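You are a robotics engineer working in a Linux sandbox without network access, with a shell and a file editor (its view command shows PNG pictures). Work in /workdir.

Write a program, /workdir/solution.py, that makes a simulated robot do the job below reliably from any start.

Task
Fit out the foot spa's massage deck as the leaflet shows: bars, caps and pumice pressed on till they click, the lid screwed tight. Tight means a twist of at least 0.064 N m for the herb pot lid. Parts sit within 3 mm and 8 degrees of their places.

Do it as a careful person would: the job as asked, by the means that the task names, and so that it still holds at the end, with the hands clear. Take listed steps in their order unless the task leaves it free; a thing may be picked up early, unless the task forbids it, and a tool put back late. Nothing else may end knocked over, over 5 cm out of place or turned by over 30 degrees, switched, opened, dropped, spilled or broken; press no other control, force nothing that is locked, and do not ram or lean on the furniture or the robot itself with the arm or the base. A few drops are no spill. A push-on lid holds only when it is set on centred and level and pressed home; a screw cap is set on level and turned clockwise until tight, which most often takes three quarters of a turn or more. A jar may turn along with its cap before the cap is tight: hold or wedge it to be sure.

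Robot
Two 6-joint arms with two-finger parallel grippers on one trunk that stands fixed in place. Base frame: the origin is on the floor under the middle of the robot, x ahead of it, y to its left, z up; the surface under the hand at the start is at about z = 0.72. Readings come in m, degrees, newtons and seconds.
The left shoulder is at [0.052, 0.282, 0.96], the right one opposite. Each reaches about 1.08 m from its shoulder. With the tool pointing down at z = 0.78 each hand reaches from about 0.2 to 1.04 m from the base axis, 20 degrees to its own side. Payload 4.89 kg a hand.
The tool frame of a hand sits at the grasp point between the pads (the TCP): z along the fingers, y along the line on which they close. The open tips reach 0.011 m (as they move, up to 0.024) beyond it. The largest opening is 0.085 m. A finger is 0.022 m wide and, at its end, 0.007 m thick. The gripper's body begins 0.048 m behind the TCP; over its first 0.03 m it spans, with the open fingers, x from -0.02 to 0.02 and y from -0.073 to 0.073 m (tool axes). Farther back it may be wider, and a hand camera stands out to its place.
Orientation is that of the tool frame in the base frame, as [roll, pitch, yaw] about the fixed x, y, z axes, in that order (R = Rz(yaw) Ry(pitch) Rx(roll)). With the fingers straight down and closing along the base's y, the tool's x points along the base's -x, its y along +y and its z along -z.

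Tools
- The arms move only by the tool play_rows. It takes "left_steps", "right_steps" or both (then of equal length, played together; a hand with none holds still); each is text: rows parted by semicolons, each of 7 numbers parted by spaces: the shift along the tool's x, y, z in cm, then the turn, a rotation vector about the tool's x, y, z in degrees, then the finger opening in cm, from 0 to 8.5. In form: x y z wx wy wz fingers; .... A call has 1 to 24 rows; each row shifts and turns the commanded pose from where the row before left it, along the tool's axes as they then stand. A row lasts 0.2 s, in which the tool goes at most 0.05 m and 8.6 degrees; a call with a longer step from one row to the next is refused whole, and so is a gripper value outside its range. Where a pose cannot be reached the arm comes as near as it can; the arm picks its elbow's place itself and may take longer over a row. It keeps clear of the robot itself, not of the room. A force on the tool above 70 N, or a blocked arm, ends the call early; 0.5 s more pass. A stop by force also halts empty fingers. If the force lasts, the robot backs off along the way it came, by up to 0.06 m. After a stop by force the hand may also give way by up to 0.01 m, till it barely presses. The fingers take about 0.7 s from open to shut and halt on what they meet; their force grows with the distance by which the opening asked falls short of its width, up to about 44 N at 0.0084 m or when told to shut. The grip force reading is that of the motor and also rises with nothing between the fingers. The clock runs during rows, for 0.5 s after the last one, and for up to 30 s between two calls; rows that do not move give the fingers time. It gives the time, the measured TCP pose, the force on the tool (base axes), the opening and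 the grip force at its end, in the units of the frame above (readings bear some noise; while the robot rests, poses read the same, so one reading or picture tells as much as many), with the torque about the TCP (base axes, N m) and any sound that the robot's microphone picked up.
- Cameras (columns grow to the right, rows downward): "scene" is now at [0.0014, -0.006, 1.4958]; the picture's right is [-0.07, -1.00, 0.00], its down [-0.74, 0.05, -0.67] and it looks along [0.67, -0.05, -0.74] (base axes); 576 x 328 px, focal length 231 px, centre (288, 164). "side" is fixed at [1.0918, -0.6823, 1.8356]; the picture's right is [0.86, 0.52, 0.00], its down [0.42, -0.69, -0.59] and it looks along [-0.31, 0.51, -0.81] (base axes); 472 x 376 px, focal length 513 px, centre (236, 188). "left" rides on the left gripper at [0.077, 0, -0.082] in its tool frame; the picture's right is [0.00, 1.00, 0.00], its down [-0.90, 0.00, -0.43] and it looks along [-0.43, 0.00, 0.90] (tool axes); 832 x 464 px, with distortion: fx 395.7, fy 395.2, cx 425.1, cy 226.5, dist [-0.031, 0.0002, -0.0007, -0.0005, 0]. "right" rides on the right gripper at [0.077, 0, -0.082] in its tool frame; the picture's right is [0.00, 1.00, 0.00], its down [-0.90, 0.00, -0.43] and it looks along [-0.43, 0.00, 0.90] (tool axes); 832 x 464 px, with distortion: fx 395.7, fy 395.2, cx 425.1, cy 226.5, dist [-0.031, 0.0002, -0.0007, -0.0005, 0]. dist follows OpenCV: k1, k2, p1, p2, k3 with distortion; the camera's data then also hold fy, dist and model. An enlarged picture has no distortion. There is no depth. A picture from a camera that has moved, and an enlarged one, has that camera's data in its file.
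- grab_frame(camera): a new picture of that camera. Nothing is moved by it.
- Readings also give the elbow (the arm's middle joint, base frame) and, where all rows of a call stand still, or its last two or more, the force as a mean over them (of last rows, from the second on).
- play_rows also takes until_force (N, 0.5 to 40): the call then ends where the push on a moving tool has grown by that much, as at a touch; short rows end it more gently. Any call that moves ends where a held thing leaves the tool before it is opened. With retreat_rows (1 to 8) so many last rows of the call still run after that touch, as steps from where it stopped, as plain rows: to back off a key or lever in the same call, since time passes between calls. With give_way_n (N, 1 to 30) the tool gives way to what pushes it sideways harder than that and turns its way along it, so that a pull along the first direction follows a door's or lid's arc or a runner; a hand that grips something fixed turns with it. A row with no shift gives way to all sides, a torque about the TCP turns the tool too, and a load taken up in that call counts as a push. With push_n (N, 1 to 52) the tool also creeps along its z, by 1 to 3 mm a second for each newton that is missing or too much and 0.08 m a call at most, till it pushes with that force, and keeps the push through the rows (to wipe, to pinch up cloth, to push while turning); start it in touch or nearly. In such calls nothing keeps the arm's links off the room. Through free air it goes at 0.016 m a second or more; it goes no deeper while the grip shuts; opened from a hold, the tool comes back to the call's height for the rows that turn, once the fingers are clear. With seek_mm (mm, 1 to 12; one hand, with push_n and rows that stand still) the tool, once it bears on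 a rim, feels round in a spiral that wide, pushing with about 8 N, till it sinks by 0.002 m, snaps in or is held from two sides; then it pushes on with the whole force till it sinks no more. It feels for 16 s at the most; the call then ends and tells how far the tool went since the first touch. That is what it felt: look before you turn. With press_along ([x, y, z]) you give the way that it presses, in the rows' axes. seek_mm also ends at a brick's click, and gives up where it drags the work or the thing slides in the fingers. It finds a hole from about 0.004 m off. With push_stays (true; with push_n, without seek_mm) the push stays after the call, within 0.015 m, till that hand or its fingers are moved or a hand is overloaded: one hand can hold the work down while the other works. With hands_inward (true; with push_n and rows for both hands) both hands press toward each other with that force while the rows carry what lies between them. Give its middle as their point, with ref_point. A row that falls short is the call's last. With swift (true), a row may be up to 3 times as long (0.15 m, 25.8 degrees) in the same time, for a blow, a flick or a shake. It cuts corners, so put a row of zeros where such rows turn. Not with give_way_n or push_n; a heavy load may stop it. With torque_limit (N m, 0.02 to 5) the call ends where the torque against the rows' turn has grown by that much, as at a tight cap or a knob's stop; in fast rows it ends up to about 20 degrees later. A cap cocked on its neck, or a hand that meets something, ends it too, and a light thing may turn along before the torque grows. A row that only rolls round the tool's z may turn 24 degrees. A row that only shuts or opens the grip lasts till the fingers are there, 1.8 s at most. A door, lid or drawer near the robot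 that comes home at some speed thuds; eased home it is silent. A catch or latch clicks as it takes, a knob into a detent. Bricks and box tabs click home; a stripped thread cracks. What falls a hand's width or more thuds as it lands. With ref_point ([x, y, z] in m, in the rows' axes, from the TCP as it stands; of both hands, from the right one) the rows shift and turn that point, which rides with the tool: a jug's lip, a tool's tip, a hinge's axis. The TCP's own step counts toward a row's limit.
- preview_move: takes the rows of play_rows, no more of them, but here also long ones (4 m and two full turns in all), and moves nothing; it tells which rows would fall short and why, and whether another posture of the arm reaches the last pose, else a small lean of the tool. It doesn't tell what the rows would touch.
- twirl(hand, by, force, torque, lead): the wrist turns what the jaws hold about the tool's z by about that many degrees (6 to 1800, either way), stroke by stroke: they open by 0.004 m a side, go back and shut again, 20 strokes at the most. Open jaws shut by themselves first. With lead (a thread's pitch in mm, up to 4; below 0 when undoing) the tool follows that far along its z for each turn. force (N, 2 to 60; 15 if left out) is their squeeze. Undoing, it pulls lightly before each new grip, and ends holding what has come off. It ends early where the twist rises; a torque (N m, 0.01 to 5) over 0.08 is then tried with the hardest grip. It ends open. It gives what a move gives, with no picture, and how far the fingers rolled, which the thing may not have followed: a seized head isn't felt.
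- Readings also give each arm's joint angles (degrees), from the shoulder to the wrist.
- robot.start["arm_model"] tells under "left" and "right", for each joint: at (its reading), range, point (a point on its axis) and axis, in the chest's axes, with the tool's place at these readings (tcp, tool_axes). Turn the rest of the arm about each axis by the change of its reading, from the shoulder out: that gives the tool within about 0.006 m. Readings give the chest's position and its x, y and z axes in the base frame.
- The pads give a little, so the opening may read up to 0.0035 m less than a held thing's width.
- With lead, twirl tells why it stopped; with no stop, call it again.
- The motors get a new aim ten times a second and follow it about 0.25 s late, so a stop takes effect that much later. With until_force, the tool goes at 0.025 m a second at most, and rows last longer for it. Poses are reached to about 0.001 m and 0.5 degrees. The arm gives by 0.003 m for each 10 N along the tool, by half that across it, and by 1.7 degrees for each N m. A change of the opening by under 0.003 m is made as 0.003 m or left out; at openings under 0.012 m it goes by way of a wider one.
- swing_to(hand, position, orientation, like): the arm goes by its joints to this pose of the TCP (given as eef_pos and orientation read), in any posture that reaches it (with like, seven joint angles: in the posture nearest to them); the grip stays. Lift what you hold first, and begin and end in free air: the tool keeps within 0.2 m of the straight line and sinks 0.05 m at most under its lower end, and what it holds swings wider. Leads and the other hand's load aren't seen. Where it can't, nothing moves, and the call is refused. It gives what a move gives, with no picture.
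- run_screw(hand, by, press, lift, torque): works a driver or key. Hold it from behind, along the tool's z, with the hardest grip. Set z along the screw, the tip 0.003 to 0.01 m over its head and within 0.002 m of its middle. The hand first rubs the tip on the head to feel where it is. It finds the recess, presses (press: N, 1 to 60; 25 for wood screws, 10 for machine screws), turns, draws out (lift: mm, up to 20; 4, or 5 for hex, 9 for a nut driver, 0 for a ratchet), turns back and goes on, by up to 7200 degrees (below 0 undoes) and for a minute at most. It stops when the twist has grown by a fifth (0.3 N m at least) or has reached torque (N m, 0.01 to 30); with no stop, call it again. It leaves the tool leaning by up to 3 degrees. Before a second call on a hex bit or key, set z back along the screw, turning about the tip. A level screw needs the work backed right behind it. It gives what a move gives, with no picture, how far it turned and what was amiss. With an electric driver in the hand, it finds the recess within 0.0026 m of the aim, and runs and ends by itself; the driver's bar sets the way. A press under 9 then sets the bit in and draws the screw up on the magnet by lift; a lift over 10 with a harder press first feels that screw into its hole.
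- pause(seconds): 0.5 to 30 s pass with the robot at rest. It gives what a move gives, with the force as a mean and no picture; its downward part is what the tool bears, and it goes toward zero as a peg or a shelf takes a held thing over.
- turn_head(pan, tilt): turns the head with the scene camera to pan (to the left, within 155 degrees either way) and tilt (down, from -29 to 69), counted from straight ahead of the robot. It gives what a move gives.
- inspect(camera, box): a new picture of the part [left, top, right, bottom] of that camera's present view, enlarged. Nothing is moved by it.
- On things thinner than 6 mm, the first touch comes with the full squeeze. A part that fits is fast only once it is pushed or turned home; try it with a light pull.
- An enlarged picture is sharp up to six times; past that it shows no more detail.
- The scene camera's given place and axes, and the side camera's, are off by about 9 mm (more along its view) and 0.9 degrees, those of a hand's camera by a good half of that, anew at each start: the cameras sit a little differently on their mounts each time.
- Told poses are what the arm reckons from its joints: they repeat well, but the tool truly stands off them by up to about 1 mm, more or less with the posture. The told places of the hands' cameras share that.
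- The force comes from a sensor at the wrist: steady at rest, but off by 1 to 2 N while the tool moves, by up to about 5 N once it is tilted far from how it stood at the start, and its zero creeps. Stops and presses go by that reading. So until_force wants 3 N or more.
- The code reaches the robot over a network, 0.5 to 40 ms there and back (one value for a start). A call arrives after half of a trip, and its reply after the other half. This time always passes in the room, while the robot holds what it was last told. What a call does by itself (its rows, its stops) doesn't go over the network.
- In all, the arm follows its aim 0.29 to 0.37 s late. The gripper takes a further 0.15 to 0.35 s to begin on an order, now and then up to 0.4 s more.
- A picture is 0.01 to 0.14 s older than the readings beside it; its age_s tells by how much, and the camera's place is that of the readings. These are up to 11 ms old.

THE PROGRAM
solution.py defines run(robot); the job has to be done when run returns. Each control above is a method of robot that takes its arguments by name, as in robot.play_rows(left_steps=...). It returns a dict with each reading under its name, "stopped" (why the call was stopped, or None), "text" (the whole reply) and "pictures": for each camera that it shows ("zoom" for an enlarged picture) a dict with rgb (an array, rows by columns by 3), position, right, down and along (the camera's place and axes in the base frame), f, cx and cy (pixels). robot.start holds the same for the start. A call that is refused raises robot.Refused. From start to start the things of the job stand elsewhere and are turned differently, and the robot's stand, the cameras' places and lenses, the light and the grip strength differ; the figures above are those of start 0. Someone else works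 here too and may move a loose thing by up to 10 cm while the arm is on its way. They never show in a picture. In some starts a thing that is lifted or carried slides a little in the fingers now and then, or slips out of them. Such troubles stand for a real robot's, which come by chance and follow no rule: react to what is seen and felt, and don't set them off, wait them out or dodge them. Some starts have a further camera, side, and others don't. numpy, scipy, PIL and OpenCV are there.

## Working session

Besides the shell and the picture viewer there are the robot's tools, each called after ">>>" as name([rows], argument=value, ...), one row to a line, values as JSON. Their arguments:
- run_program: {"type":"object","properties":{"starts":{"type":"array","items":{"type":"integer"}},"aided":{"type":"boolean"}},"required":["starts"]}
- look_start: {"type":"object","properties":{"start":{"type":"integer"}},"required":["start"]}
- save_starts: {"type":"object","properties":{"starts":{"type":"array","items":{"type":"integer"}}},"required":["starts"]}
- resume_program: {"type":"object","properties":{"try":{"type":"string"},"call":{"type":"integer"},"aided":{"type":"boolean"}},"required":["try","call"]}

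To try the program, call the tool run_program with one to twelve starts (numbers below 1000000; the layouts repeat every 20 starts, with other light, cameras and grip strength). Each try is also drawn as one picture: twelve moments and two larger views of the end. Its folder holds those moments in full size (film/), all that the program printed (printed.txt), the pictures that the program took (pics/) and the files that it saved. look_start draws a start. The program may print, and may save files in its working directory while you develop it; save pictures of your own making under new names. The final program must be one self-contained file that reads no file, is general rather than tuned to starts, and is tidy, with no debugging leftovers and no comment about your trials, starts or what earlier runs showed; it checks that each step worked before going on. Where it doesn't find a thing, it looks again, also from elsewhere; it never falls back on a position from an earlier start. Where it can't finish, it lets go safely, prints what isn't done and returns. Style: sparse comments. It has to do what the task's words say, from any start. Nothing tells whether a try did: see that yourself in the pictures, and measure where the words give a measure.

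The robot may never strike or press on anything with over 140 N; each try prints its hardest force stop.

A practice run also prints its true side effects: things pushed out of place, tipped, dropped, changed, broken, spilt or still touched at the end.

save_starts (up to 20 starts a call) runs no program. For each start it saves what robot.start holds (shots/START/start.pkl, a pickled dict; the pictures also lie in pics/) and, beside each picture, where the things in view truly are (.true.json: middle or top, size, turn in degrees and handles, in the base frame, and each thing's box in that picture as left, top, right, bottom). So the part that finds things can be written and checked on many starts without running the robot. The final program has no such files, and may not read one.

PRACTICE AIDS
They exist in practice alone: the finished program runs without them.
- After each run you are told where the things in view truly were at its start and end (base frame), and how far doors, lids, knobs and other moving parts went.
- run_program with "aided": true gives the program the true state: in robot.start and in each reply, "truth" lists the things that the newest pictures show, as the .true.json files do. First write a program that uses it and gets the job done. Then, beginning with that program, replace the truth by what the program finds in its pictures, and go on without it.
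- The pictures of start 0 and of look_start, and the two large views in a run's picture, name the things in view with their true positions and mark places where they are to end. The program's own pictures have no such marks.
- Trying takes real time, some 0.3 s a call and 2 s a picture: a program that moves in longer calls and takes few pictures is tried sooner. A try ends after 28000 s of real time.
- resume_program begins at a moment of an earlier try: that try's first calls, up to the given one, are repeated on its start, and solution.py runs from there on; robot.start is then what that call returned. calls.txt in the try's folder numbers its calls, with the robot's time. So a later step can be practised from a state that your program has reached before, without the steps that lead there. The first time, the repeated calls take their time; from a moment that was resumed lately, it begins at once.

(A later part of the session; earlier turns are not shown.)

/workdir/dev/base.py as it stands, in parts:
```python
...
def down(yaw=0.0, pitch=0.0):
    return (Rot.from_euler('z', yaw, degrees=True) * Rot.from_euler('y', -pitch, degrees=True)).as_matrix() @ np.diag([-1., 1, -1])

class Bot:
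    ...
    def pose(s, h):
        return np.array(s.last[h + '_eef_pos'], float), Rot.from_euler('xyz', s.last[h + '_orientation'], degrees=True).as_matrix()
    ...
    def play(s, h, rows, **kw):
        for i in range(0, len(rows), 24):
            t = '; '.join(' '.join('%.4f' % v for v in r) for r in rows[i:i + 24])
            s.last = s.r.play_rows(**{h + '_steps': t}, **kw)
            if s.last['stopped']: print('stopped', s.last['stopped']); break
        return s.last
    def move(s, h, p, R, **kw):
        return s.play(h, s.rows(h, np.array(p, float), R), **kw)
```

>>> run_program(starts=[0])

```text
start 0: the program ran to its end; ended at 9 s after 14 calls; force stops 0; side effects: none; picture: runs/003_start0/film.png
truly, at the start (base frame, m): ribbed roller middle [0.868, 0.248, 0.741], turned -102.0 degrees; studded roller middle [0.815, 0.135, 0.741], turned -90.0 degrees; ribbed roller middle [0.815, 0.195, 0.741], turned -90.0 degrees; ribbed roller middle [0.705, 0.195, 0.741], turned -90.0 degrees; studded roller middle [0.746, 0.263, 0.741], turned 173.0 degrees; ribbed roller middle [0.705, 0.135, 0.741], turned -90.0 degrees; heel disc middle [0.585, 0.24, 0.734], turned -83.0 degrees; toe pad middle [0.643, -0.275, 0.736], turned 174.0 degrees; heel disc middle [0.585, 0.155, 0.734], turned -89.0 degrees; toe pad middle [0.823, -0.345, 0.736], turned -32.0 degrees; herb basket middle [0.762, -0.3, 0.743], turned -83.0 degrees; pressed herb block middle [0.869, -0.157, 0.74], turned -87.0 degrees; keeper bar middle [0.605, 0.015, 0.733], turned -89.0 degrees; keeper bar middle [0.552, 0.015, 0.733], turned -89.0 degrees; keeper bar middle [0.552, -0.165, 0.733], turned -89.0 degrees; disc cap middle [0.638, 0.145, 0.735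], turned -136.0 degrees
truly, at the end (base frame, m): ribbed roller middle [0.868, 0.248, 0.741], turned -102.0 degrees; studded roller middle [0.815, 0.135, 0.741], turned -90.0 degrees; ribbed roller middle [0.815, 0.195, 0.741], turned -90.0 degrees; ribbed roller middle [0.705, 0.195, 0.741], turned -90.0 degrees; studded roller middle [0.746, 0.263, 0.741], turned 173.0 degrees; ribbed roller middle [0.705, 0.135, 0.741], turned -90.0 degrees; heel disc middle [0.585, 0.24, 0.734], turned -83.0 degrees; toe pad middle [0.643, -0.275, 0.736], turned 174.0 degrees; heel disc middle [0.585, 0.155, 0.734], turned -89.0 degrees; toe pad middle [0.823, -0.345, 0.736], turned -32.0 degrees; herb basket middle [0.762, -0.3, 0.743], turned -83.0 degrees; pressed herb block middle [0.869, -0.157, 0.74], turned -87.0 degrees; keeper bar middle [0.605, 0.015, 0.733], turned -89.0 degrees; keeper bar middle [0.552, 0.015, 0.733], turned -89.0 degrees; keeper bar middle [0.552, -0.165, 0.733], turned -89.0 degrees; disc cap middle [0.638, 0.145, 0.735], turned -136.0 degrees
pper_force: 0.0
right_joint angles: [10.3, 2.9, 0.0, 104.3, 107.2, 90.0, 10.3]
right_elbow: [0.08, -0.4091, 1.3842]
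left joints allow a turn about the tool's z of: [150.0, -190.0]
chest position: [-0.0001, -0.0001, 0.9601]
chest axes: [[1.0, 0.0001, 0.0], [-0.0001, 1.0, 0.0001], [0.0, -0.0001, 1.0]]
head pan, tilt: [-3.9, 47.7]
dict_keys(['stopped', 'text', 'clock', 'left_eef_pos', 'left_orientation', 'left_force', 'left_torque', 'left_width', 'left_gripper_force', 'left_joint angles', 'left_elbow', 'right_eef_pos', 'right_orientation', 'right_force', 'right_torque', 'right_width', 'right_gripper_force', 'right_joint angles', 'right_elbow', "left joints allow a turn about the tool's z of", 'chest position', 'chest axes', 'head pan, tilt', 'pictures']) dict_keys([])
3.86 times; it has an f, cx and cy of its own
dict_keys(['stopped', 'text', '3.86 times; it has an f, cx and cy of its own', 'pictures'])
{'position': array([ 1.4000e-03, -5.9000e-03,  1.4958e+00]), 'right': array([-6.860e-02, -9.976e-01,  1.000e-04]), 'down': array([-0.7378,  0.0507, -0.6731]), 'along': array([ 0.6715, -0.0462, -0.7395]), 'f': 893.0, 'cx': 289.9, 'cy': 401.3, 'age_s': 0.113, 'rgb': (328, 576, 3)}
taken
{'position': array([ 0.6795, -0.0489,  1.0689]), 'right': array([ 0.0045,  1.    , -0.0023]), 'down': array([ 0.7048, -0.0015,  0.7094]), 'along': array([ 0.7094, -0.0049, -0.7048]), 'f': 778.0, 'cx': 434.0, 'cy': 453.7, 'age_s': 0.123, 'rgb': (461, 832, 3)}
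{'position': array([ 0.6795, -0.049 ,  1.0689]), 'right': array([ 0.0045,  1.    , -0.0022]), 'down': array([ 0.7048, -0.0016,  0.7094]), 'along': array([ 0.7094, -0.0048, -0.7048]), 'f': 782.1, 'cx': 434.0, 'cy': 152.5, 'age_s': 0.1, 'rgb': (461, 832, 3)}
{'position': array([ 0.7258, -0.07  ,  0.9858]), 'right': array([-1.7e-03,  1.0e+00,  2.0e-04]), 'down': array([1.    , 0.0017, 0.0064]), 'along': array([ 6.4e-03,  2.0e-04, -1.0e+00]), 'f': 2257.1, 'cx': 731.7, 'cy': 726.1, 'age_s': 0.098, 'rgb': (461, 832, 3)}
{'position': array([ 0.7258, -0.07  ,  0.9856]), 'right': array([-1.7e-03,  1.0e+00,  1.0e-04]), 'down': array([1.    , 0.0017, 0.006 ]), 'along': array([ 6.e-03,  2.e-04, -1.e+00]), 'f': 372.9, 'cx': 424.8, 'cy': 224.0, 'age_s': 0.118, 'rgb': (461, 832, 3)}
{'position': array([ 0.7259, -0.07  ,  0.9856]), 'right': array([-1.7e-03,  1.0e+00,  1.0e-04]), 'down': array([1.    , 0.0017, 0.0058]), 'along': array([ 5.8e-03,  1.0e-04, -1.0e+00]), 'f': 906.0, 'cx': 473.7, 'cy': 291.4, 'age_s': 0.095, 'rgb': (461, 832, 3)}
```

```bash
cd /workdir; ls -R runs/003_start0; cat runs/003_start0/printed.txt | head -40; cat runs/003_start0/calls.txt | cut -c1-300
```

```text
runs/003_start0:
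calls.txt
film
film.png
pics
printed.txt
solution.py

runs/003_start0/film:
00_0s.png
01_0s.png
02_0s.png
03_6s.png
04_6s.png
05_6s.png
06_6s.png
07_6s.png
08_6s.png
09_9s.png
10_9s.png
11_9s.png

runs/003_start0/pics:
000_left.json
000_left.png
000_right.json
000_right.png
000_scene.json
000_scene.png
000_side.json
000_side.png
003_zoom.json
003_zoom.png
006_right.json
006_right.png
007_zoom.json
007_zoom.png
008_zoom.json
008_zoom.png
010_right.json
010_right.png
012_right.json
012_right.png
013_zoom.json
013_zoom.png
014_zoom.json
014_zoom.png
015_zoom.json
015_zoom.png
clock: 1.6
left_eef_pos: [0.55, 0.4494, 1.0504]
left_orientation: [-179.8, 0.1, -180.0]
left_force: [0.4, -0.5, 0.1]
left_torque: [0.07, 0.05, 0.02]
left_width: 0.0852
left_gripper_force: 0.1
left_joint angles: [-19.4, -1.2, 0.0, 104.9, 103.8, 89.8, -19.3]
left_elbow: [0.054, 0.4099, 1.385]
right_eef_pos: [0.5238, -0.1996, 1.0267]
right_orientation: [180.0, 0.0, 180.0]
right_force: [0.1, -0.4, -0.1]
right_torque: [0.06, 0.02, -0.01]
right_width: 0.0852
right_gripper_force: 0.0
right_joint angles: [10.3, 2.9, 0.0, 104.3, 107.2, 90.0, 10.3]
right_elbow: [0.08, -0.4091, 1.3842]
left joints allow a turn about the tool's z of: [150.0, -190.0]
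chest position: [-0.0001, -0.0001, 0.9601]
chest axes: [[1.0, 0.0001, 0.0], [-0.0001, 1.0, 0.0001], [0.0, -0.0001, 1.0]]
head pan, tilt: [-3.9, 47.7]
dict_keys(['stopped', 'text', 'clock', 'left_eef_pos', 'left_orientation', 'left_force', 'left_torque', 'left_width', 'left_gripper_force', 'left_joint angles', 'left_elbow', 'right_eef_pos', 'right_orientation', 'right_force', 'right_torque', 'right_width', 'right_gripper_force', 'right_joint angles', 'right_elbow', "left joints allow a turn about the tool's z of", 'chest position', 'chest axes', 'head pan, tilt', 'pictures']) dict_keys([])
3.86 times; it has an f, cx and cy of its own
dict_keys(['stopped', 'text', '3.86 times; it has an f, cx and cy of its own', 'pictures'])
{'position': array([ 1.4000e-03, -5.9000e-03,  1.4958e+00]), 'right': array([-6.860e-02, -9.976e-01,  1.000e-04]), 'down': array([-0.7378,  0.0507, -0.6731]), 'along': array([ 0.6715, -0.0462, -0.7395]), 'f': 893.0, 'cx': 289.9, 'cy': 401.3, 'age_s': 0.113, 'rgb': (328, 576, 3)}
taken
{'position': array([ 0.6795, -0.0489,  1.0689]), 'right': array([ 0.0045,  1.    , -0.0023]), 'down': array([ 0.7048, -0.0015,  0.7094]), 'along': array([ 0.7094, -0.0049, -0.7048]), 'f': 778.0, 'cx': 434.0, 'cy': 453.7, 'age_s': 0.123, 'rgb': (461, 832, 3)}
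{'position': array([ 0.6795, -0.049 ,  1.0689]), 'right': array([ 0.0045,  1.    , -0.0022]), 'down': array([ 0.7048, -0.0016,  0.7094]), 'along': array([ 0.7094, -0.0048, -0.7048]), 'f': 782.1, 'cx': 434.0, 'cy': 152.5, 'age_s': 0.1, 'rgb': (461, 832, 3)}
{'position': array([ 0.7258, -0.07  ,  0.9858]), 'right': array([-1.7e-03,  1.0e+00,  2.0e-04]), 'down': array([1.    , 0.0017, 0.0064]), 'along': array([ 6.4e-03,  2.0e-04, -1.0e+00]), 'f': 2257.1, 'cx': 731.7, 'cy': 726.1, 'age_s': 0.098, 'rgb': (461, 832, 3)}
{'position': array([ 0.7258, -0.07  ,  0.9856]), 'right': array([-1.7e-03,  1.0e+00,  1.0e-04]), 'down': array([1.    , 0.0017, 0.006 ]), 'along': array([ 6.e-03,  2.e-04, -1.e+00]), 'f': 372.9, 'cx': 424.8, 'cy': 224.0, 'age_s': 0.118, 'rgb': (461, 832, 3)}
{'position': array([ 0.7259, -0.07  ,  0.9856]), 'right': array([-1.7e-03,  1.0e+00,  1.0e-04]), 'down': array([1.    , 0.0017, 0.0058]), 'along': array([ 5.8e-03,  1.0e-04, -1.0e+00]), 'f': 906.0, 'cx': 473.7, 'cy': 291.4, 'age_s': 0.095, 'rgb': (461, 832, 3)}
1 1.6 s play_rows
2 3.5 s play_rows
3 3.5 s inspect
4 6.4 s play_rows
5 6.4 s grab_frame
6 6.4 s inspect
7 6.5 s inspect
8 7.9 s play_rows
9 7.9 s grab_frame
10 9.3 s play_rows
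11 9.3 s grab_frame
12 9.3 s inspect
13 9.3 s inspect
14 9.3 s inspect
```

View /workdir/runs/003_start0/pics/003_zoom.png

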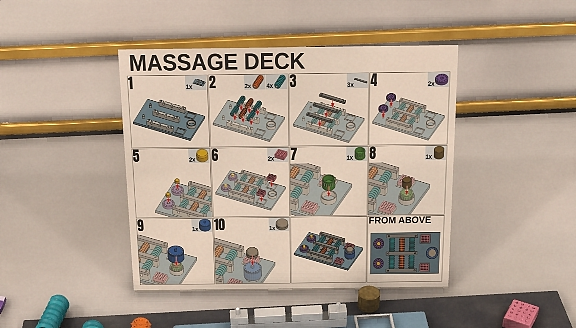

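View /workdir/runs/003_start0/pics/006_right.png

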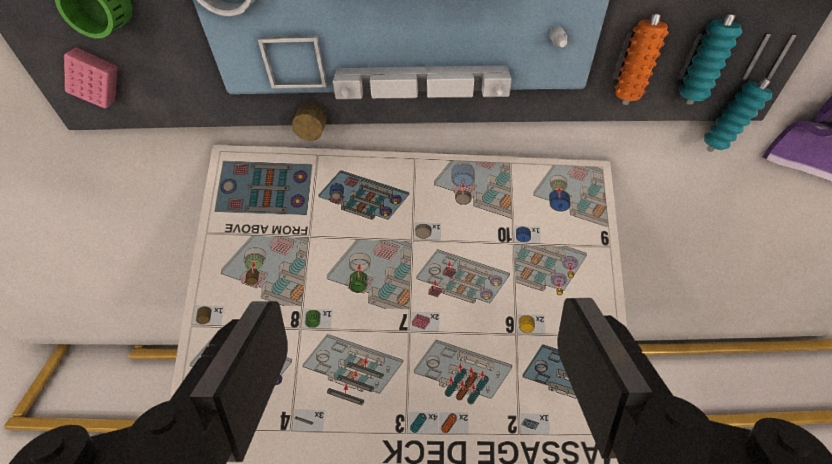

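View /workdir/runs/003_start0/pics/012_right.png

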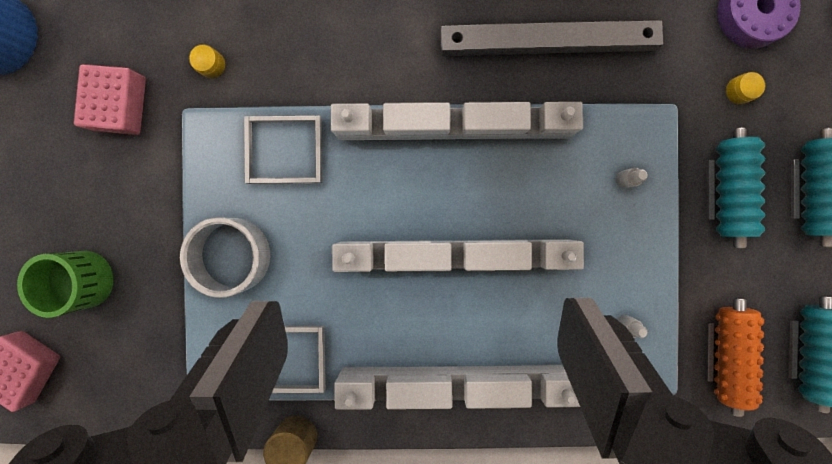

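View /workdir/runs/003_start0/pics/013_zoom.png

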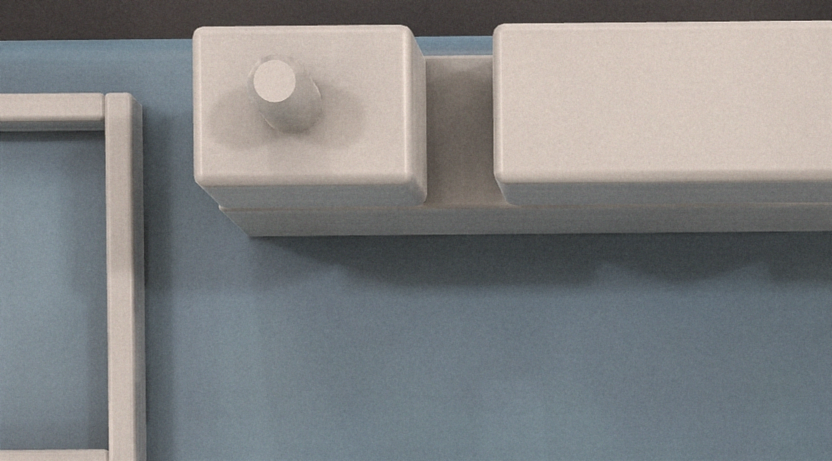

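```bash
cd /workdir; cat dev/base.py > solution.py; cat >> solution.py <<'EOF'

def run(robot):
    b = Bot(robot)
    r = b.move('left', [0.55, 0.45, 1.05], down())
    r = b.move('right', [0.76, -0.05, 1.02], down(0, 25))
    r = robot.grab_frame(camera='right')
    for y in (60, 180):
        for x in (180, 300, 420):
            robot.inspect(camera='right', box=[x, y, x+220, y+123])
    robot.inspect(camera='right', box=[300, 280, 540, 414])
EOF
```

```text
(no output)
```

>>> run_program(starts=[0])

```text
start 0: the program ran to its end; ended at 4 s after 10 calls; force stops 0; side effects: none; picture: runs/004_start0/film.png
truly, at the start (base frame, m): ribbed roller middle [0.868, 0.248, 0.741], turned -102.0 degrees; studded roller middle [0.815, 0.135, 0.741], turned -90.0 degrees; ribbed roller middle [0.815, 0.195, 0.741], turned -90.0 degrees; ribbed roller middle [0.705, 0.195, 0.741], turned -90.0 degrees; studded roller middle [0.746, 0.263, 0.741], turned 173.0 degrees; ribbed roller middle [0.705, 0.135, 0.741], turned -90.0 degrees; heel disc middle [0.585, 0.24, 0.734], turned -83.0 degrees; toe pad middle [0.643, -0.275, 0.736], turned 174.0 degrees; heel disc middle [0.585, 0.155, 0.734], turned -89.0 degrees; toe pad middle [0.823, -0.345, 0.736], turned -32.0 degrees; herb basket middle [0.762, -0.3, 0.743], turned -83.0 degrees; pressed herb block middle [0.869, -0.157, 0.74], turned -87.0 degrees; keeper bar middle [0.605, 0.015, 0.733], turned -89.0 degrees; keeper bar middle [0.552, 0.015, 0.733], turned -89.0 degrees; keeper bar middle [0.552, -0.165, 0.733], turned -89.0 degrees; disc cap middle [0.638, 0.145, 0.735], turned -136.0 degrees
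truly, at the end (base frame, m): ribbed roller middle [0.868, 0.248, 0.741], turned -102.0 degrees; studded roller middle [0.815, 0.135, 0.741], turned -90.0 degrees; ribbed roller middle [0.815, 0.195, 0.741], turned -90.0 degrees; ribbed roller middle [0.705, 0.195, 0.741], turned -90.0 degrees; studded roller middle [0.746, 0.263, 0.741], turned 173.0 degrees; ribbed roller middle [0.705, 0.135, 0.741], turned -90.0 degrees; heel disc middle [0.585, 0.24, 0.734], turned -83.0 degrees; toe pad middle [0.643, -0.275, 0.736], turned 174.0 degrees; heel disc middle [0.585, 0.155, 0.734], turned -89.0 degrees; toe pad middle [0.823, -0.345, 0.736], turned -32.0 degrees; herb basket middle [0.762, -0.3, 0.743], turned -83.0 degrees; pressed herb block middle [0.869, -0.157, 0.74], turned -87.0 degrees; keeper bar middle [0.605, 0.015, 0.733], turned -89.0 degrees; keeper bar middle [0.552, 0.015, 0.733], turned -89.0 degrees; keeper bar middle [0.552, -0.165, 0.733], turned -89.0 degrees; disc cap middle [0.638, 0.145, 0.735], turned -136.0 degrees
```

```bash
cd /workdir; ls runs/004_start0/pics; cat > dev/mont.py <<'EOF'
import sys, cv2, numpy as np
def mont(files, out, cols, scale=1.0, rot=False, label=True):
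    ims=[]
    for f in files:
        im=cv2.imread(f) if isinstance(f,str) else f.copy()
        if rot: im=im[::-1,::-1].copy()
        if scale!=1: im=cv2.resize(im,None,fx=scale,fy=scale,interpolation=cv2.INTER_AREA)
        if label and isinstance(f,str): cv2.putText(im,f.split('/')[-1][:-4],(3,14),0,.5,(0,255,255),1)
        ims.append(im)
    h=max(i.shape[0] for i in ims); w=max(i.shape[1] for i in ims)
    rows=-(-len(ims)//cols)
    G=np.zeros((rows*h,cols*w,3),np.uint8)
    for k,i in enumerate(ims): G[k//cols*h:k//cols*h+i.shape[0],k%cols*w:k%cols*w+i.shape[1]]=i
    cv2.imwrite(out,G)
if __name__=='__main__':
    mont(sys.argv[4:],sys.argv[1],int(sys.argv[2]),abs(float(sys.argv[3])),float(sys.argv[3])<0)
EOF
python3 dev/mont.py pics/m.png 2 -1 $(ls runs/004_start0/pics/*zoom.png | sort -r)
```

```text
000_left.json
000_left.png
000_right.json
000_right.png
000_scene.json
000_scene.png
000_side.json
000_side.png
003_right.json
003_right.png
004_zoom.json
004_zoom.png
005_zoom.json
005_zoom.png
006_zoom.json
006_zoom.png
007_zoom.json
007_zoom.png
008_zoom.json
008_zoom.png
009_zoom.json
009_zoom.png
010_zoom.json
010_zoom.png
```

View /workdir/pics/m.png

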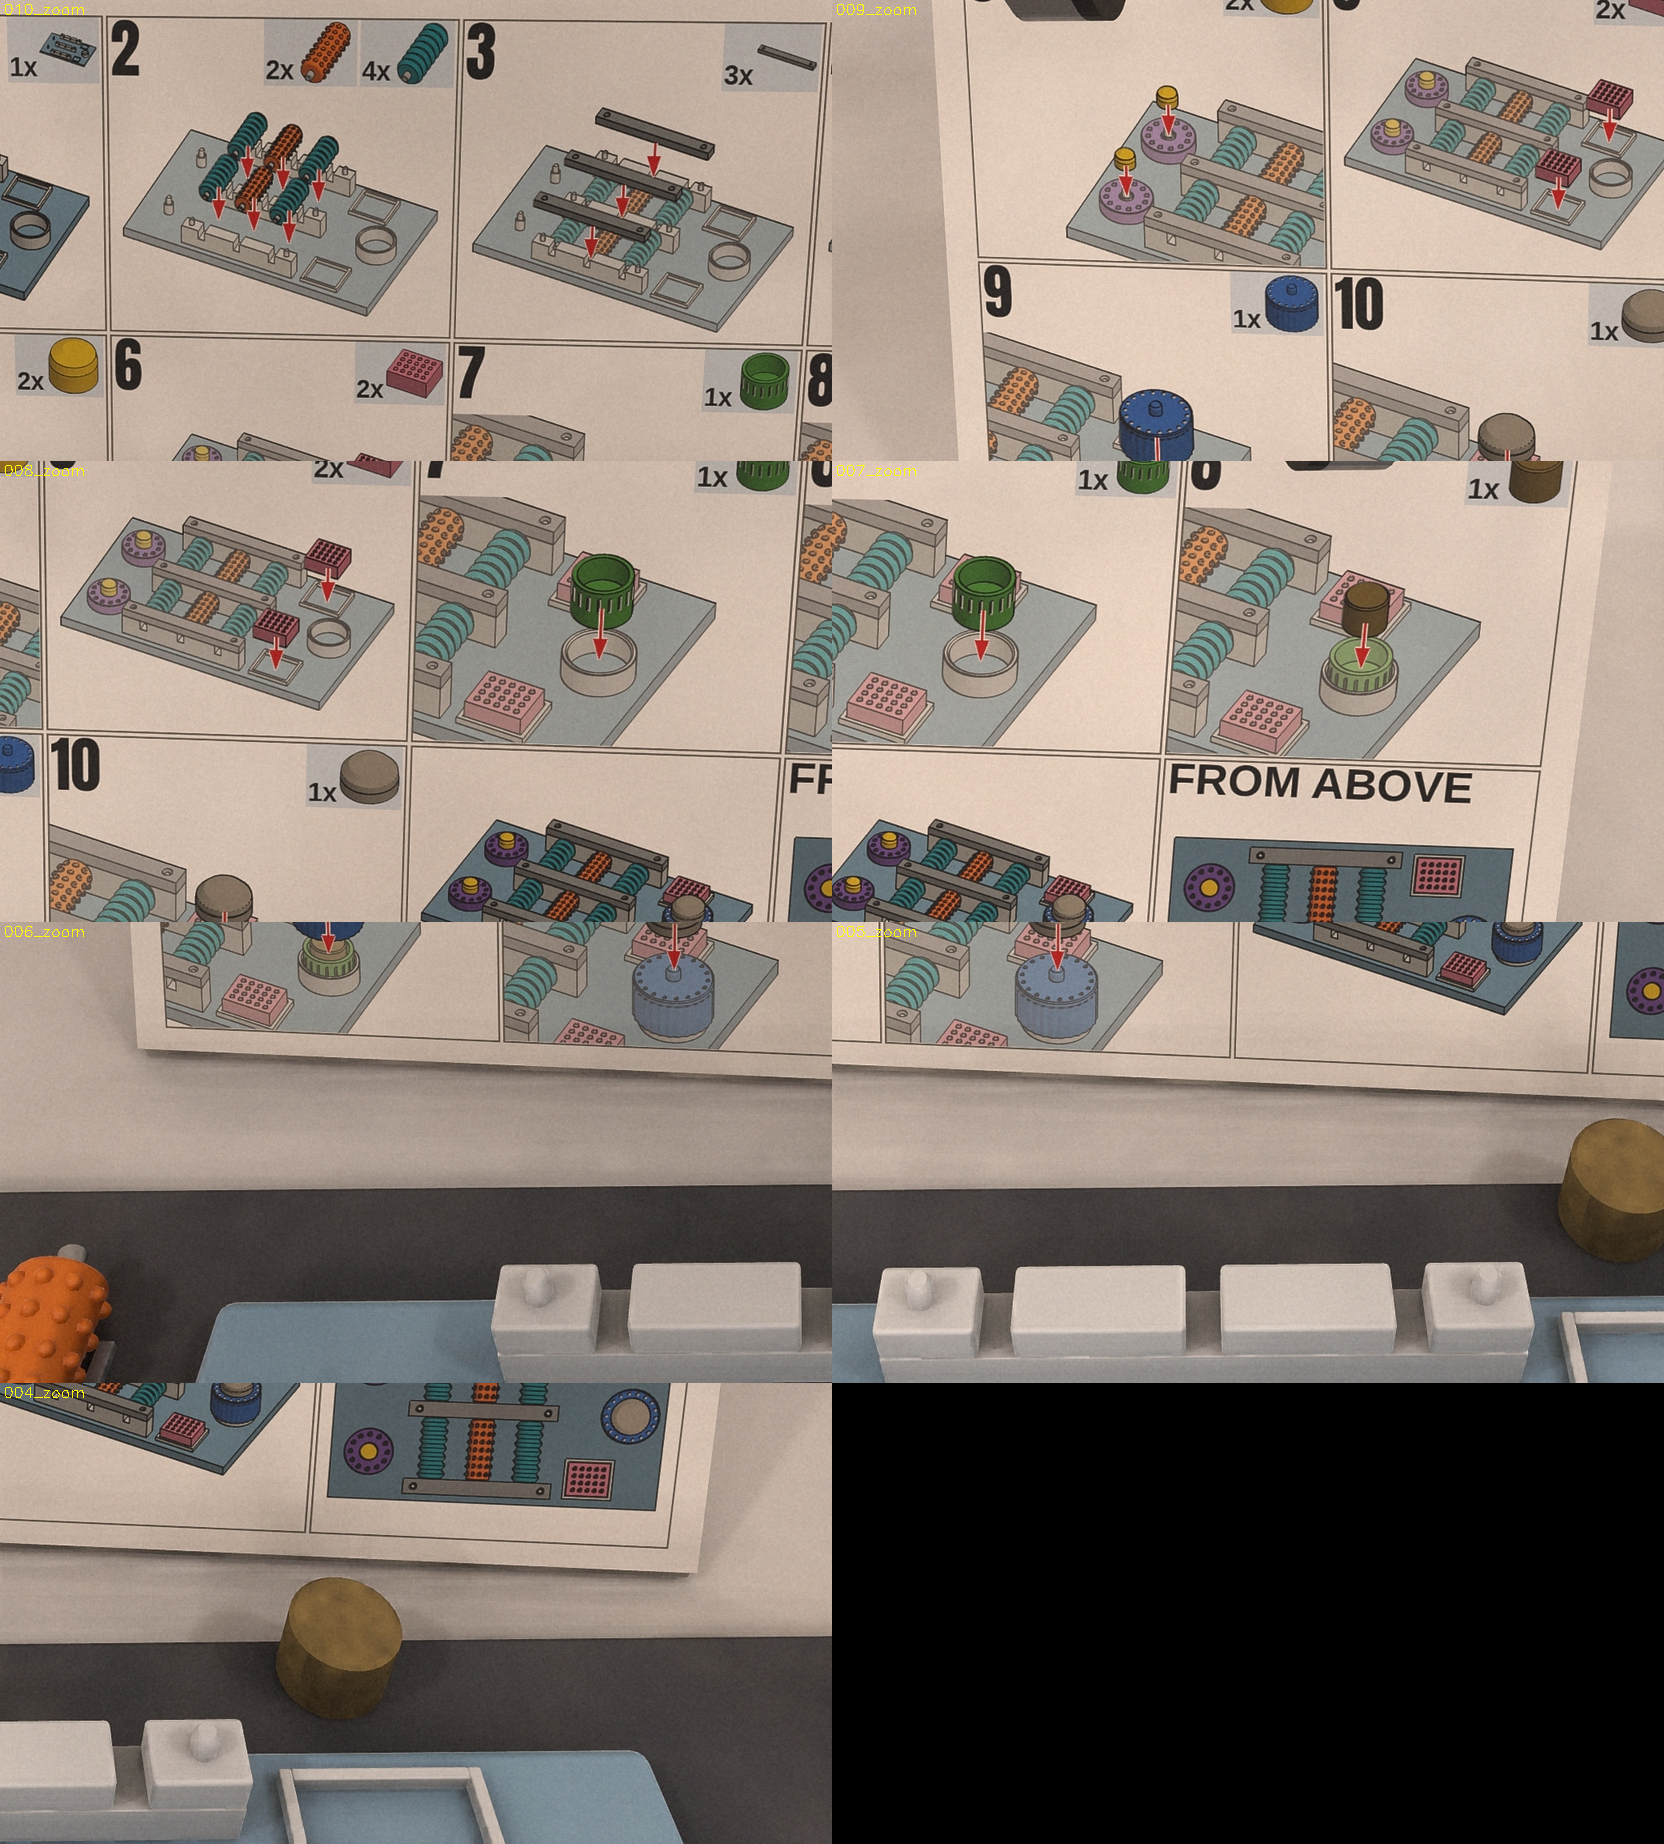

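```bash
cd /workdir; cat >> dev/base.py <<'EOF'
    def settle(s, h, n=3):
        return s.play(h, [[0]*6 + [s.open[h]]] * n)
    def grip(s, h, w):
        s.open[h] = w
        return s.play(h, [[0]*6 + [w]] * 3)
    def aim(s, h, target, dist, yaw, tilt, off=8):
        # camera looks at target from tilt degrees off the vertical; target sits off degrees above the picture's middle
        R = down(yaw, tilt + off - 25.5)
        d = Rot.from_euler('z', yaw, degrees=True).apply([np.sin(np.radians(tilt)), 0, -np.cos(np.radians(tilt))])
        c = np.array(target) - d * dist
        p = c - R @ [0.077, 0, -0.082]
        if p[2] < 0.815: print('too low', p); p[2] = 0.815
        s.move(h, p, R); s.settle(h)
    def shot(s, h, tag, target=None, size=None):
        p, R = s.pose(h)
        if target is None:
            r = s.r.inspect(camera=h, box=[0, 0, 832, 464])
        else:
            C = R @ np.array([[0, 1, 0], [-0.9025, 0, -0.4307], [-0.4307, 0, 0.9025]]).T
            q = C.T @ (np.array(target) - (p + R @ [0.077, 0, -0.082]))
            u, v = 425 + 395.7 * q[0] / q[2], 226.5 + 395.7 * q[1] / q[2]
            hw = min(415, max(70, size / 2 * 395.7 / q[2])); hh = hw * 464 / 832
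            u = np.clip(u, hw, 832 - hw); v = np.clip(v, hh, 464 - hh)
            r = s.r.inspect(camera=h, box=[int(u - hw), int(v - hh), int(u + hw), int(v + hh)])
        pic = dict(r['pictures']['zoom']); pic.update(tag=tag, hand=h, p=p, R=R, width=s.last[h + '_width'])
        SHOTS.append(pic)
        return pic
SHOTS = []
def dump():
    pickle.dump(SHOTS, open('shots.pkl', 'wb'))
EOF
cat dev/base.py > solution.py; cat >> solution.py <<'EOF'

def run(robot):
    b = Bot(robot); h = 'right'
    b.move('left', [0.45, 0.55, 1.05], down())
    D = np.array([0.75, -0.045, 0.75])
    for yaw, tilt in [(0, 0), (0, 50), (-60, 35), (-110, 20), (50, 35), (90, 45), (140, 15), (90, 0)]:
        b.aim(h, D, 0.27, yaw, tilt)
        print(yaw, tilt, b.last['right_eef_pos'], b.last['right_orientation'], b.last['right_joint angles'])
        b.shot(h, f'deck {yaw} {tilt}', D, 0.36)
        for name, t in [('pot', D + [0, -0.10, 0]), ('spin', D + [-0.04, 0.11, 0]), ('rail', D + [-0.07, -0.05, 0.01])]:
            b.shot(h, f'{name} {yaw} {tilt}', t, 0.13)
    # settle test
    P = np.array([0.62, -0.21, 0.80])
    for i in range(4):
        b.move(h, P, down(0)); print('conv', b.last['right_eef_pos'], b.last['right_orientation'])
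        b.settle(h); print('   rest', b.last['right_eef_pos'], b.last['right_orientation'])
    for d in [0.0002, 0.0005, 0.001]:
        b.play(h, [[d*100, 0, 0, 0, 0, 0, 8.5]] + [[0]*6 + [8.5]]*2); print('step', d, b.last['right_eef_pos'], b.last['right_orientation'])
    # fingertip heights
    P = np.array([0.60, -0.13, 0.80])
    b.move(h, P, down(0))
    for w in [8.5, 7, 5.5, 4, 3, 2, 0]:
        b.grip(h, w); b.settle(h)
        b.shot(h, f'fingers {w}', b.pose(h)[0] + [0, 0, -0.005], 0.14)
        b.move(h, [P[0], P[1], 0.758], down(0)); b.settle(h)
        f0 = b.last['right_force']
        r = b.play(h, [[0, 0, 0.2, 0, 0, 0, w]] * 12, until_force=4)
        print('touch', w, r['right_width'], r['right_gripper_force'], r['right_eef_pos'], f0, r['right_force'], r['stopped'])
        r = b.settle(h); print('   rest', r['right_eef_pos'], r['right_force'])
        if w == 0: print(r['text'])
        b.move(h, [P[0], P[1], 0.78], down(0))
    dump()
EOF
```

```text
(no output)
```

>>> run_program(starts=[0])

```text
start 0: the program ran to its end; ended at 110 s after 117 calls; force stops 0; side effects: none; picture: runs/005_start0/film.png
truly, at the start (base frame, m): ribbed roller middle [0.868, 0.248, 0.741], turned -102.0 degrees; studded roller middle [0.815, 0.135, 0.741], turned -90.0 degrees; ribbed roller middle [0.815, 0.195, 0.741], turned -90.0 degrees; ribbed roller middle [0.705, 0.195, 0.741], turned -90.0 degrees; studded roller middle [0.746, 0.263, 0.741], turned 173.0 degrees; ribbed roller middle [0.705, 0.135, 0.741], turned -90.0 degrees; heel disc middle [0.585, 0.24, 0.734], turned -83.0 degrees; toe pad middle [0.643, -0.275, 0.736], turned 174.0 degrees; heel disc middle [0.585, 0.155, 0.734], turned -89.0 degrees; toe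 pad middle [0.823, -0.345, 0.736], turned -32.0 degrees; herb basket middle [0.762, -0.3, 0.743], turned -83.0 degrees; pressed herb block middle [0.869, -0.157, 0.74], turned -87.0 degrees; keeper bar middle [0.605, 0.015, 0.733], turned -89.0 degrees; keeper bar middle [0.552, 0.015, 0.733], turned -89.0 degrees; keeper bar middle [0.552, -0.165, 0.733], turned -89.0 degrees; disc cap middle [0.638, 0.145, 0.735], turned -136.0 degrees
truly, at the end (base frame, m): ribbed roller middle [0.868, 0.248, 0.741], turned -102.0 degrees; studded roller middle [0.815, 0.135, 0.741], turned -90.0 degrees; ribbed roller middle [0.815, 0.195, 0.741], turned -90.0 degrees; ribbed roller middle [0.705, 0.195, 0.741], turned -90.0 degrees; studded roller middle [0.746, 0.263, 0.741], turned 173.0 degrees; ribbed roller middle [0.705, 0.135, 0.741], turned -90.0 degrees; heel disc middle [0.585, 0.24, 0.734], turned -83.0 degrees; toe pad middle [0.643, -0.275, 0.736], turned 174.0 degrees; heel disc middle [0.585, 0.155, 0.734], turned -89.0 degrees; toe pad middle [0.823, -0.345, 0.736], turned -32.0 degrees; herb basket middle [0.762, -0.3, 0.743], turned -83.0 degrees; pressed herb block middle [0.869, -0.157, 0.74], turned -87.0 degrees; keeper bar middle [0.605, 0.015, 0.733], turned -89.0 degrees; keeper bar middle [0.552, 0.015, 0.733], turned -89.0 degrees; keeper bar middle [0.552, -0.165, 0.733], turned -89.0 degrees; disc cap middle [0.638, 0.145, 0.735], turned -136.0 degrees
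 -0.1301, 0.7502] [0.2, -0.4, 0.1] [0.1, -1.2, 0.4] stopped in row 7 (right hand): the force on the tool changed by as much as was asked; the commanded pose now lies on the row's line, as far along as the tool got
   rest [0.6001, -0.1301, 0.7502] [-0.3, -1.4, 0.3]
stopped stopped in row 6 (right hand): the force on the tool changed by as much as was asked; the commanded pose now lies on the row's line, as far along as the tool got
touch 3 0.03 0.0 [0.6004, -0.1301, 0.7514] [0.8, -0.5, -1.0] [0.1, -0.4, 0.2] stopped in row 6 (right hand): the force on the tool changed by as much as was asked; the commanded pose now lies on the row's line, as far along as the tool got
   rest [0.6004, -0.1301, 0.7514] [-0.1, -0.3, -0.3]
stopped stopped in row 6 (right hand): the force on the tool changed by as much as was asked; the commanded pose now lies on the row's line, as far along as the tool got
touch 2 0.0204 0.0 [0.6002, -0.13, 0.7519] [0.1, 0.3, -0.3] [0.0, 0.1, -0.3] stopped in row 6 (right hand): the force on the tool changed by as much as was asked; the commanded pose now lies on the row's line, as far along as the tool got
   rest [0.6002, -0.13, 0.7519] [0.1, 0.0, -0.3]
stopped stopped in row 6 (right hand): the force on the tool changed by as much as was asked; the commanded pose now lies on the row's line, as far along as the tool got
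touch 0 0.0 33.9 [0.6006, -0.1289, 0.7516] [-0.8, 0.1, 0.0] [0.3, -0.8, -0.5] stopped in row 6 (right hand): the force on the tool changed by as much as was asked; the commanded pose now lies on the row's line, as far along as the tool got
   rest [0.6006, -0.129, 0.7516] [0.1, -1.1, -0.2]
clock: 108.7
left_eef_pos: [0.4502, 0.5497, 1.05]
left_orientation: [179.9, 0.0, -179.9]
left_force: [0.1, -0.2, 0.2]
left_mean force: [-0.09, -0.49, 0.0]
left_torque: [0.0, 0.02, 0.0]
left_width: 0.0852
left_gripper_force: 0.0
left_joint angles: [-37.4, -12.9, 0.0, 115.0, 102.2, 90.0, -37.3]
left_elbow: [-0.0111, 0.3571, 1.3739]
right_eef_pos: [0.6006, -0.129, 0.7516]
right_orientation: [-180.0, -0.1, 180.0]
right_force: [0.1, -1.1, -0.2]
right_mean force: [0.16, -0.8, -0.23]
right_torque: [0.16, 0.03, 0.02]
right_width: 0.0
right_gripper_force: 33.4
right_joint angles: [15.7, 36.8, 0.0, 104.6, 141.3, 90.0, 15.7]
right_elbow: [0.3031, -0.3441, 1.3]
right joints allow a turn about the tool's z of: [160.0, -190.0]
chest position: [0.0, -0.0, 0.9601]
chest axes: [[1.0, 0.0, 0.0], [0.0, 1.0, 0.0], [0.0, 0.0, 1.0]]
head pan, tilt: [-3.9, 47.7]
```

```bash
cd /workdir; cat $(ls -d runs/* | tail -1)/printed.txt
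```

```text
0 0 [0.798, -0.0453, 0.918] [-179.9, -17.4, -179.9] [16.2, 73.6, 0.0, 2.0, 58.8, 85.4, 15.4]
0 50 [0.653, -0.0444, 0.8967] [179.9, 32.1, 180.0] [25.9, 30.3, 0.0, 104.1, 164.0, 103.3, 22.4]
-60 35 [0.721, 0.0036, 0.9163] [179.9, 17.5, 119.6] [28.2, 45.7, 0.0, 60.6, 106.9, 107.5, 88.5]
-110 20 [0.7548, -0.0329, 0.9257] [179.9, 2.6, 70.1] [20.0, 46.6, 0.0, 55.5, 100.5, 92.1, 129.9]
50 35 [0.7134, -0.0891, 0.9149] [-179.8, 17.7, -130.2] [12.8, 31.1, 0.0, 90.1, 135.6, 79.6, -35.7]
90 45 [0.7504, -0.129, 0.9041] [180.0, 27.6, -89.9] [3.7, 36.9, 0.0, 81.2, 120.0, 62.5, -85.9]
140 15 [0.7475, -0.0432, 0.9257] [179.9, -2.2, -40.0] [19.5, 43.2, 0.0, 62.1, 106.4, 92.0, -120.5]
90 0 [0.7492, 0.0039, 0.9182] [180.0, -17.8, -89.8] [26.8, 55.4, 0.0, 40.1, 87.4, 105.9, -62.3]
conv [0.6198, -0.2098, 0.7996] [179.8, 0.0, 180.0]
   rest [0.6202, -0.2099, 0.7996] [179.8, 0.0, 180.0]
conv [0.6201, -0.2098, 0.7996] [179.8, 0.0, 180.0]
   rest [0.6202, -0.2098, 0.7996] [179.8, 0.0, 180.0]
conv [0.6202, -0.2099, 0.7996] [-179.7, -0.1, 180.0]
   rest [0.6202, -0.2097, 0.7997] [-179.7, -0.1, 180.0]
conv [0.62, -0.2106, 0.8009] [179.8, 0.5, -180.0]
   rest [0.62, -0.2107, 0.8008] [179.8, 0.5, -180.0]
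step 0.0002 [0.62, -0.2107, 0.8008] [179.8, 0.5, -180.0]
step 0.0005 [0.6191, -0.2104, 0.8008] [179.8, 0.5, -180.0]
step 0.001 [0.6179, -0.2104, 0.8008] [179.8, 0.5, -180.0]
stopped stopped in row 12 (right hand): the force on the tool changed by as much as was asked; the commanded pose now lies on the row's line, as far along as the tool got
touch 8.5 0.0852 0.1 [0.5998, -0.1304, 0.7386] [0.3, -0.4, -0.6] [0.2, -0.7, 0.4] stopped in row 12 (right hand): the force on the tool changed by as much as was asked; the commanded pose now lies on the row's line, as far along as the tool got
   rest [0.5998, -0.1305, 0.7387] [0.5, -1.0, 0.1]
stopped stopped in row 10 (right hand): the force on the tool changed by as much as was asked; the commanded pose now lies on the row's line, as far along as the tool got
touch 7 0.0704 0.4 [0.5998, -0.1299, 0.7437] [0.6, -0.4, 0.1] [0.5, -0.5, 0.8] stopped in row 10 (right hand): the force on the tool changed by as much as was asked; the commanded pose now lies on the row's line, as far along as the tool got
   rest [0.5998, -0.1299, 0.7437] [0.6, -0.4, -0.1]
stopped stopped in row 8 (right hand): the force on the tool changed by as much as was asked; the commanded pose now lies on the row's line, as far along as the tool got
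touch 5.5 0.0552 0.1 [0.6007, -0.13, 0.7476] [0.6, -0.1, 0.3] [-0.3, -1.0, -0.1] stopped in row 8 (right hand): the force on the tool changed by as much as was asked; the commanded pose now lies on the row's line, as far along as the tool got
   rest [0.6007, -0.13, 0.7476] [-0.6, -0.7, -0.6]
stopped stopped in row 7 (right hand): the force on the tool changed by as much as was asked; the commanded pose now lies on the row's line, as far along as the tool got
touch 4 0.04 0.1 [0.6001, -0.1301, 0.7502] [0.2, -0.4, 0.1] [0.1, -1.2, 0.4] stopped in row 7 (right hand): the force on the tool changed by as much as was asked; the commanded pose now lies on the row's line, as far along as the tool got
   rest [0.6001, -0.1301, 0.7502] [-0.3, -1.4, 0.3]
stopped stopped in row 6 (right hand): the force on the tool changed by as much as was asked; the commanded pose now lies on the row's line, as far along as the tool got
touch 3 0.03 0.0 [0.6004, -0.1301, 0.7514] [0.8, -0.5, -1.0] [0.1, -0.4, 0.2] stopped in row 6 (right hand): the force on the tool changed by as much as was asked; the commanded pose now lies on the row's line, as far along as the tool got
   rest [0.6004, -0.1301, 0.7514] [-0.1, -0.3, -0.3]
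stopped stopped in row 6 (right hand): the force on the tool changed by as much as was asked; the commanded pose now lies on the row's line, as far along as the tool got
touch 2 0.0204 0.0 [0.6002, -0.13, 0.7519] [0.1, 0.3, -0.3] [0.0, 0.1, -0.3] stopped in row 6 (right hand): the force on the tool changed by as much as was asked; the commanded pose now lies on the row's line, as far along as the tool got
   rest [0.6002, -0.13, 0.7519] [0.1, 0.0, -0.3]
stopped stopped in row 6 (right hand): the force on the tool changed by as much as was asked; the commanded pose now lies on the row's line, as far along as the tool got
touch 0 0.0 33.9 [0.6006, -0.1289, 0.7516] [-0.8, 0.1, 0.0] [0.3, -0.8, -0.5] stopped in row 6 (right hand): the force on the tool changed by as much as was asked; the commanded pose now lies on the row's line, as far along as the tool got
   rest [0.6006, -0.129, 0.7516] [0.1, -1.1, -0.2]
clock: 108.7
left_eef_pos: [0.4502, 0.5497, 1.05]
left_orientation: [179.9, 0.0, -179.9]
left_force: [0.1, -0.2, 0.2]
left_mean force: [-0.09, -0.49, 0.0]
left_torque: [0.0, 0.02, 0.0]
left_width: 0.0852
left_gripper_force: 0.0
left_joint angles: [-37.4, -12.9, 0.0, 115.0, 102.2, 90.0, -37.3]
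left_elbow: [-0.0111, 0.3571, 1.3739]
right_eef_pos: [0.6006, -0.129, 0.7516]
right_orientation: [-180.0, -0.1, 180.0]
right_force: [0.1, -1.1, -0.2]
right_mean force: [0.16, -0.8, -0.23]
right_torque: [0.16, 0.03, 0.02]
right_width: 0.0
right_gripper_force: 33.4
right_joint angles: [15.7, 36.8, 0.0, 104.6, 141.3, 90.0, 15.7]
right_elbow: [0.3031, -0.3441, 1.3]
right joints allow a turn about the tool's z of: [160.0, -190.0]
chest position: [0.0, -0.0, 0.9601]
chest axes: [[1.0, 0.0, 0.0], [0.0, 1.0, 0.0], [0.0, 0.0, 1.0]]
head pan, tilt: [-3.9, 47.7]
```

```bash
cd /workdir; ls runs/005_start0; python3 -c "
import pickle,sys; sys.path.insert(0,'dev')
from mont import *
S=pickle.load(open('runs/005_start0/shots.pkl','rb'))
def lab(s):
    im=s['rgb'][...,::-1].copy(); cv2.putText(im,s['tag'],(3,14),0,.6,(0,255,255),1); return im
mont([lab(s) for s in S if s['tag'].startswith('deck')],'pics/m1.png',2)
mont([lab(s) for s in S if s['tag'].startswith('fing')],'pics/m2.png',2,.7)
mont([lab(S[i]) for i in (5,6,7,21,22,23)],'pics/m3.png',2)
"
```

```text
calls.txt
film
film.png
pics
printed.txt
shots.pkl
solution.py
```

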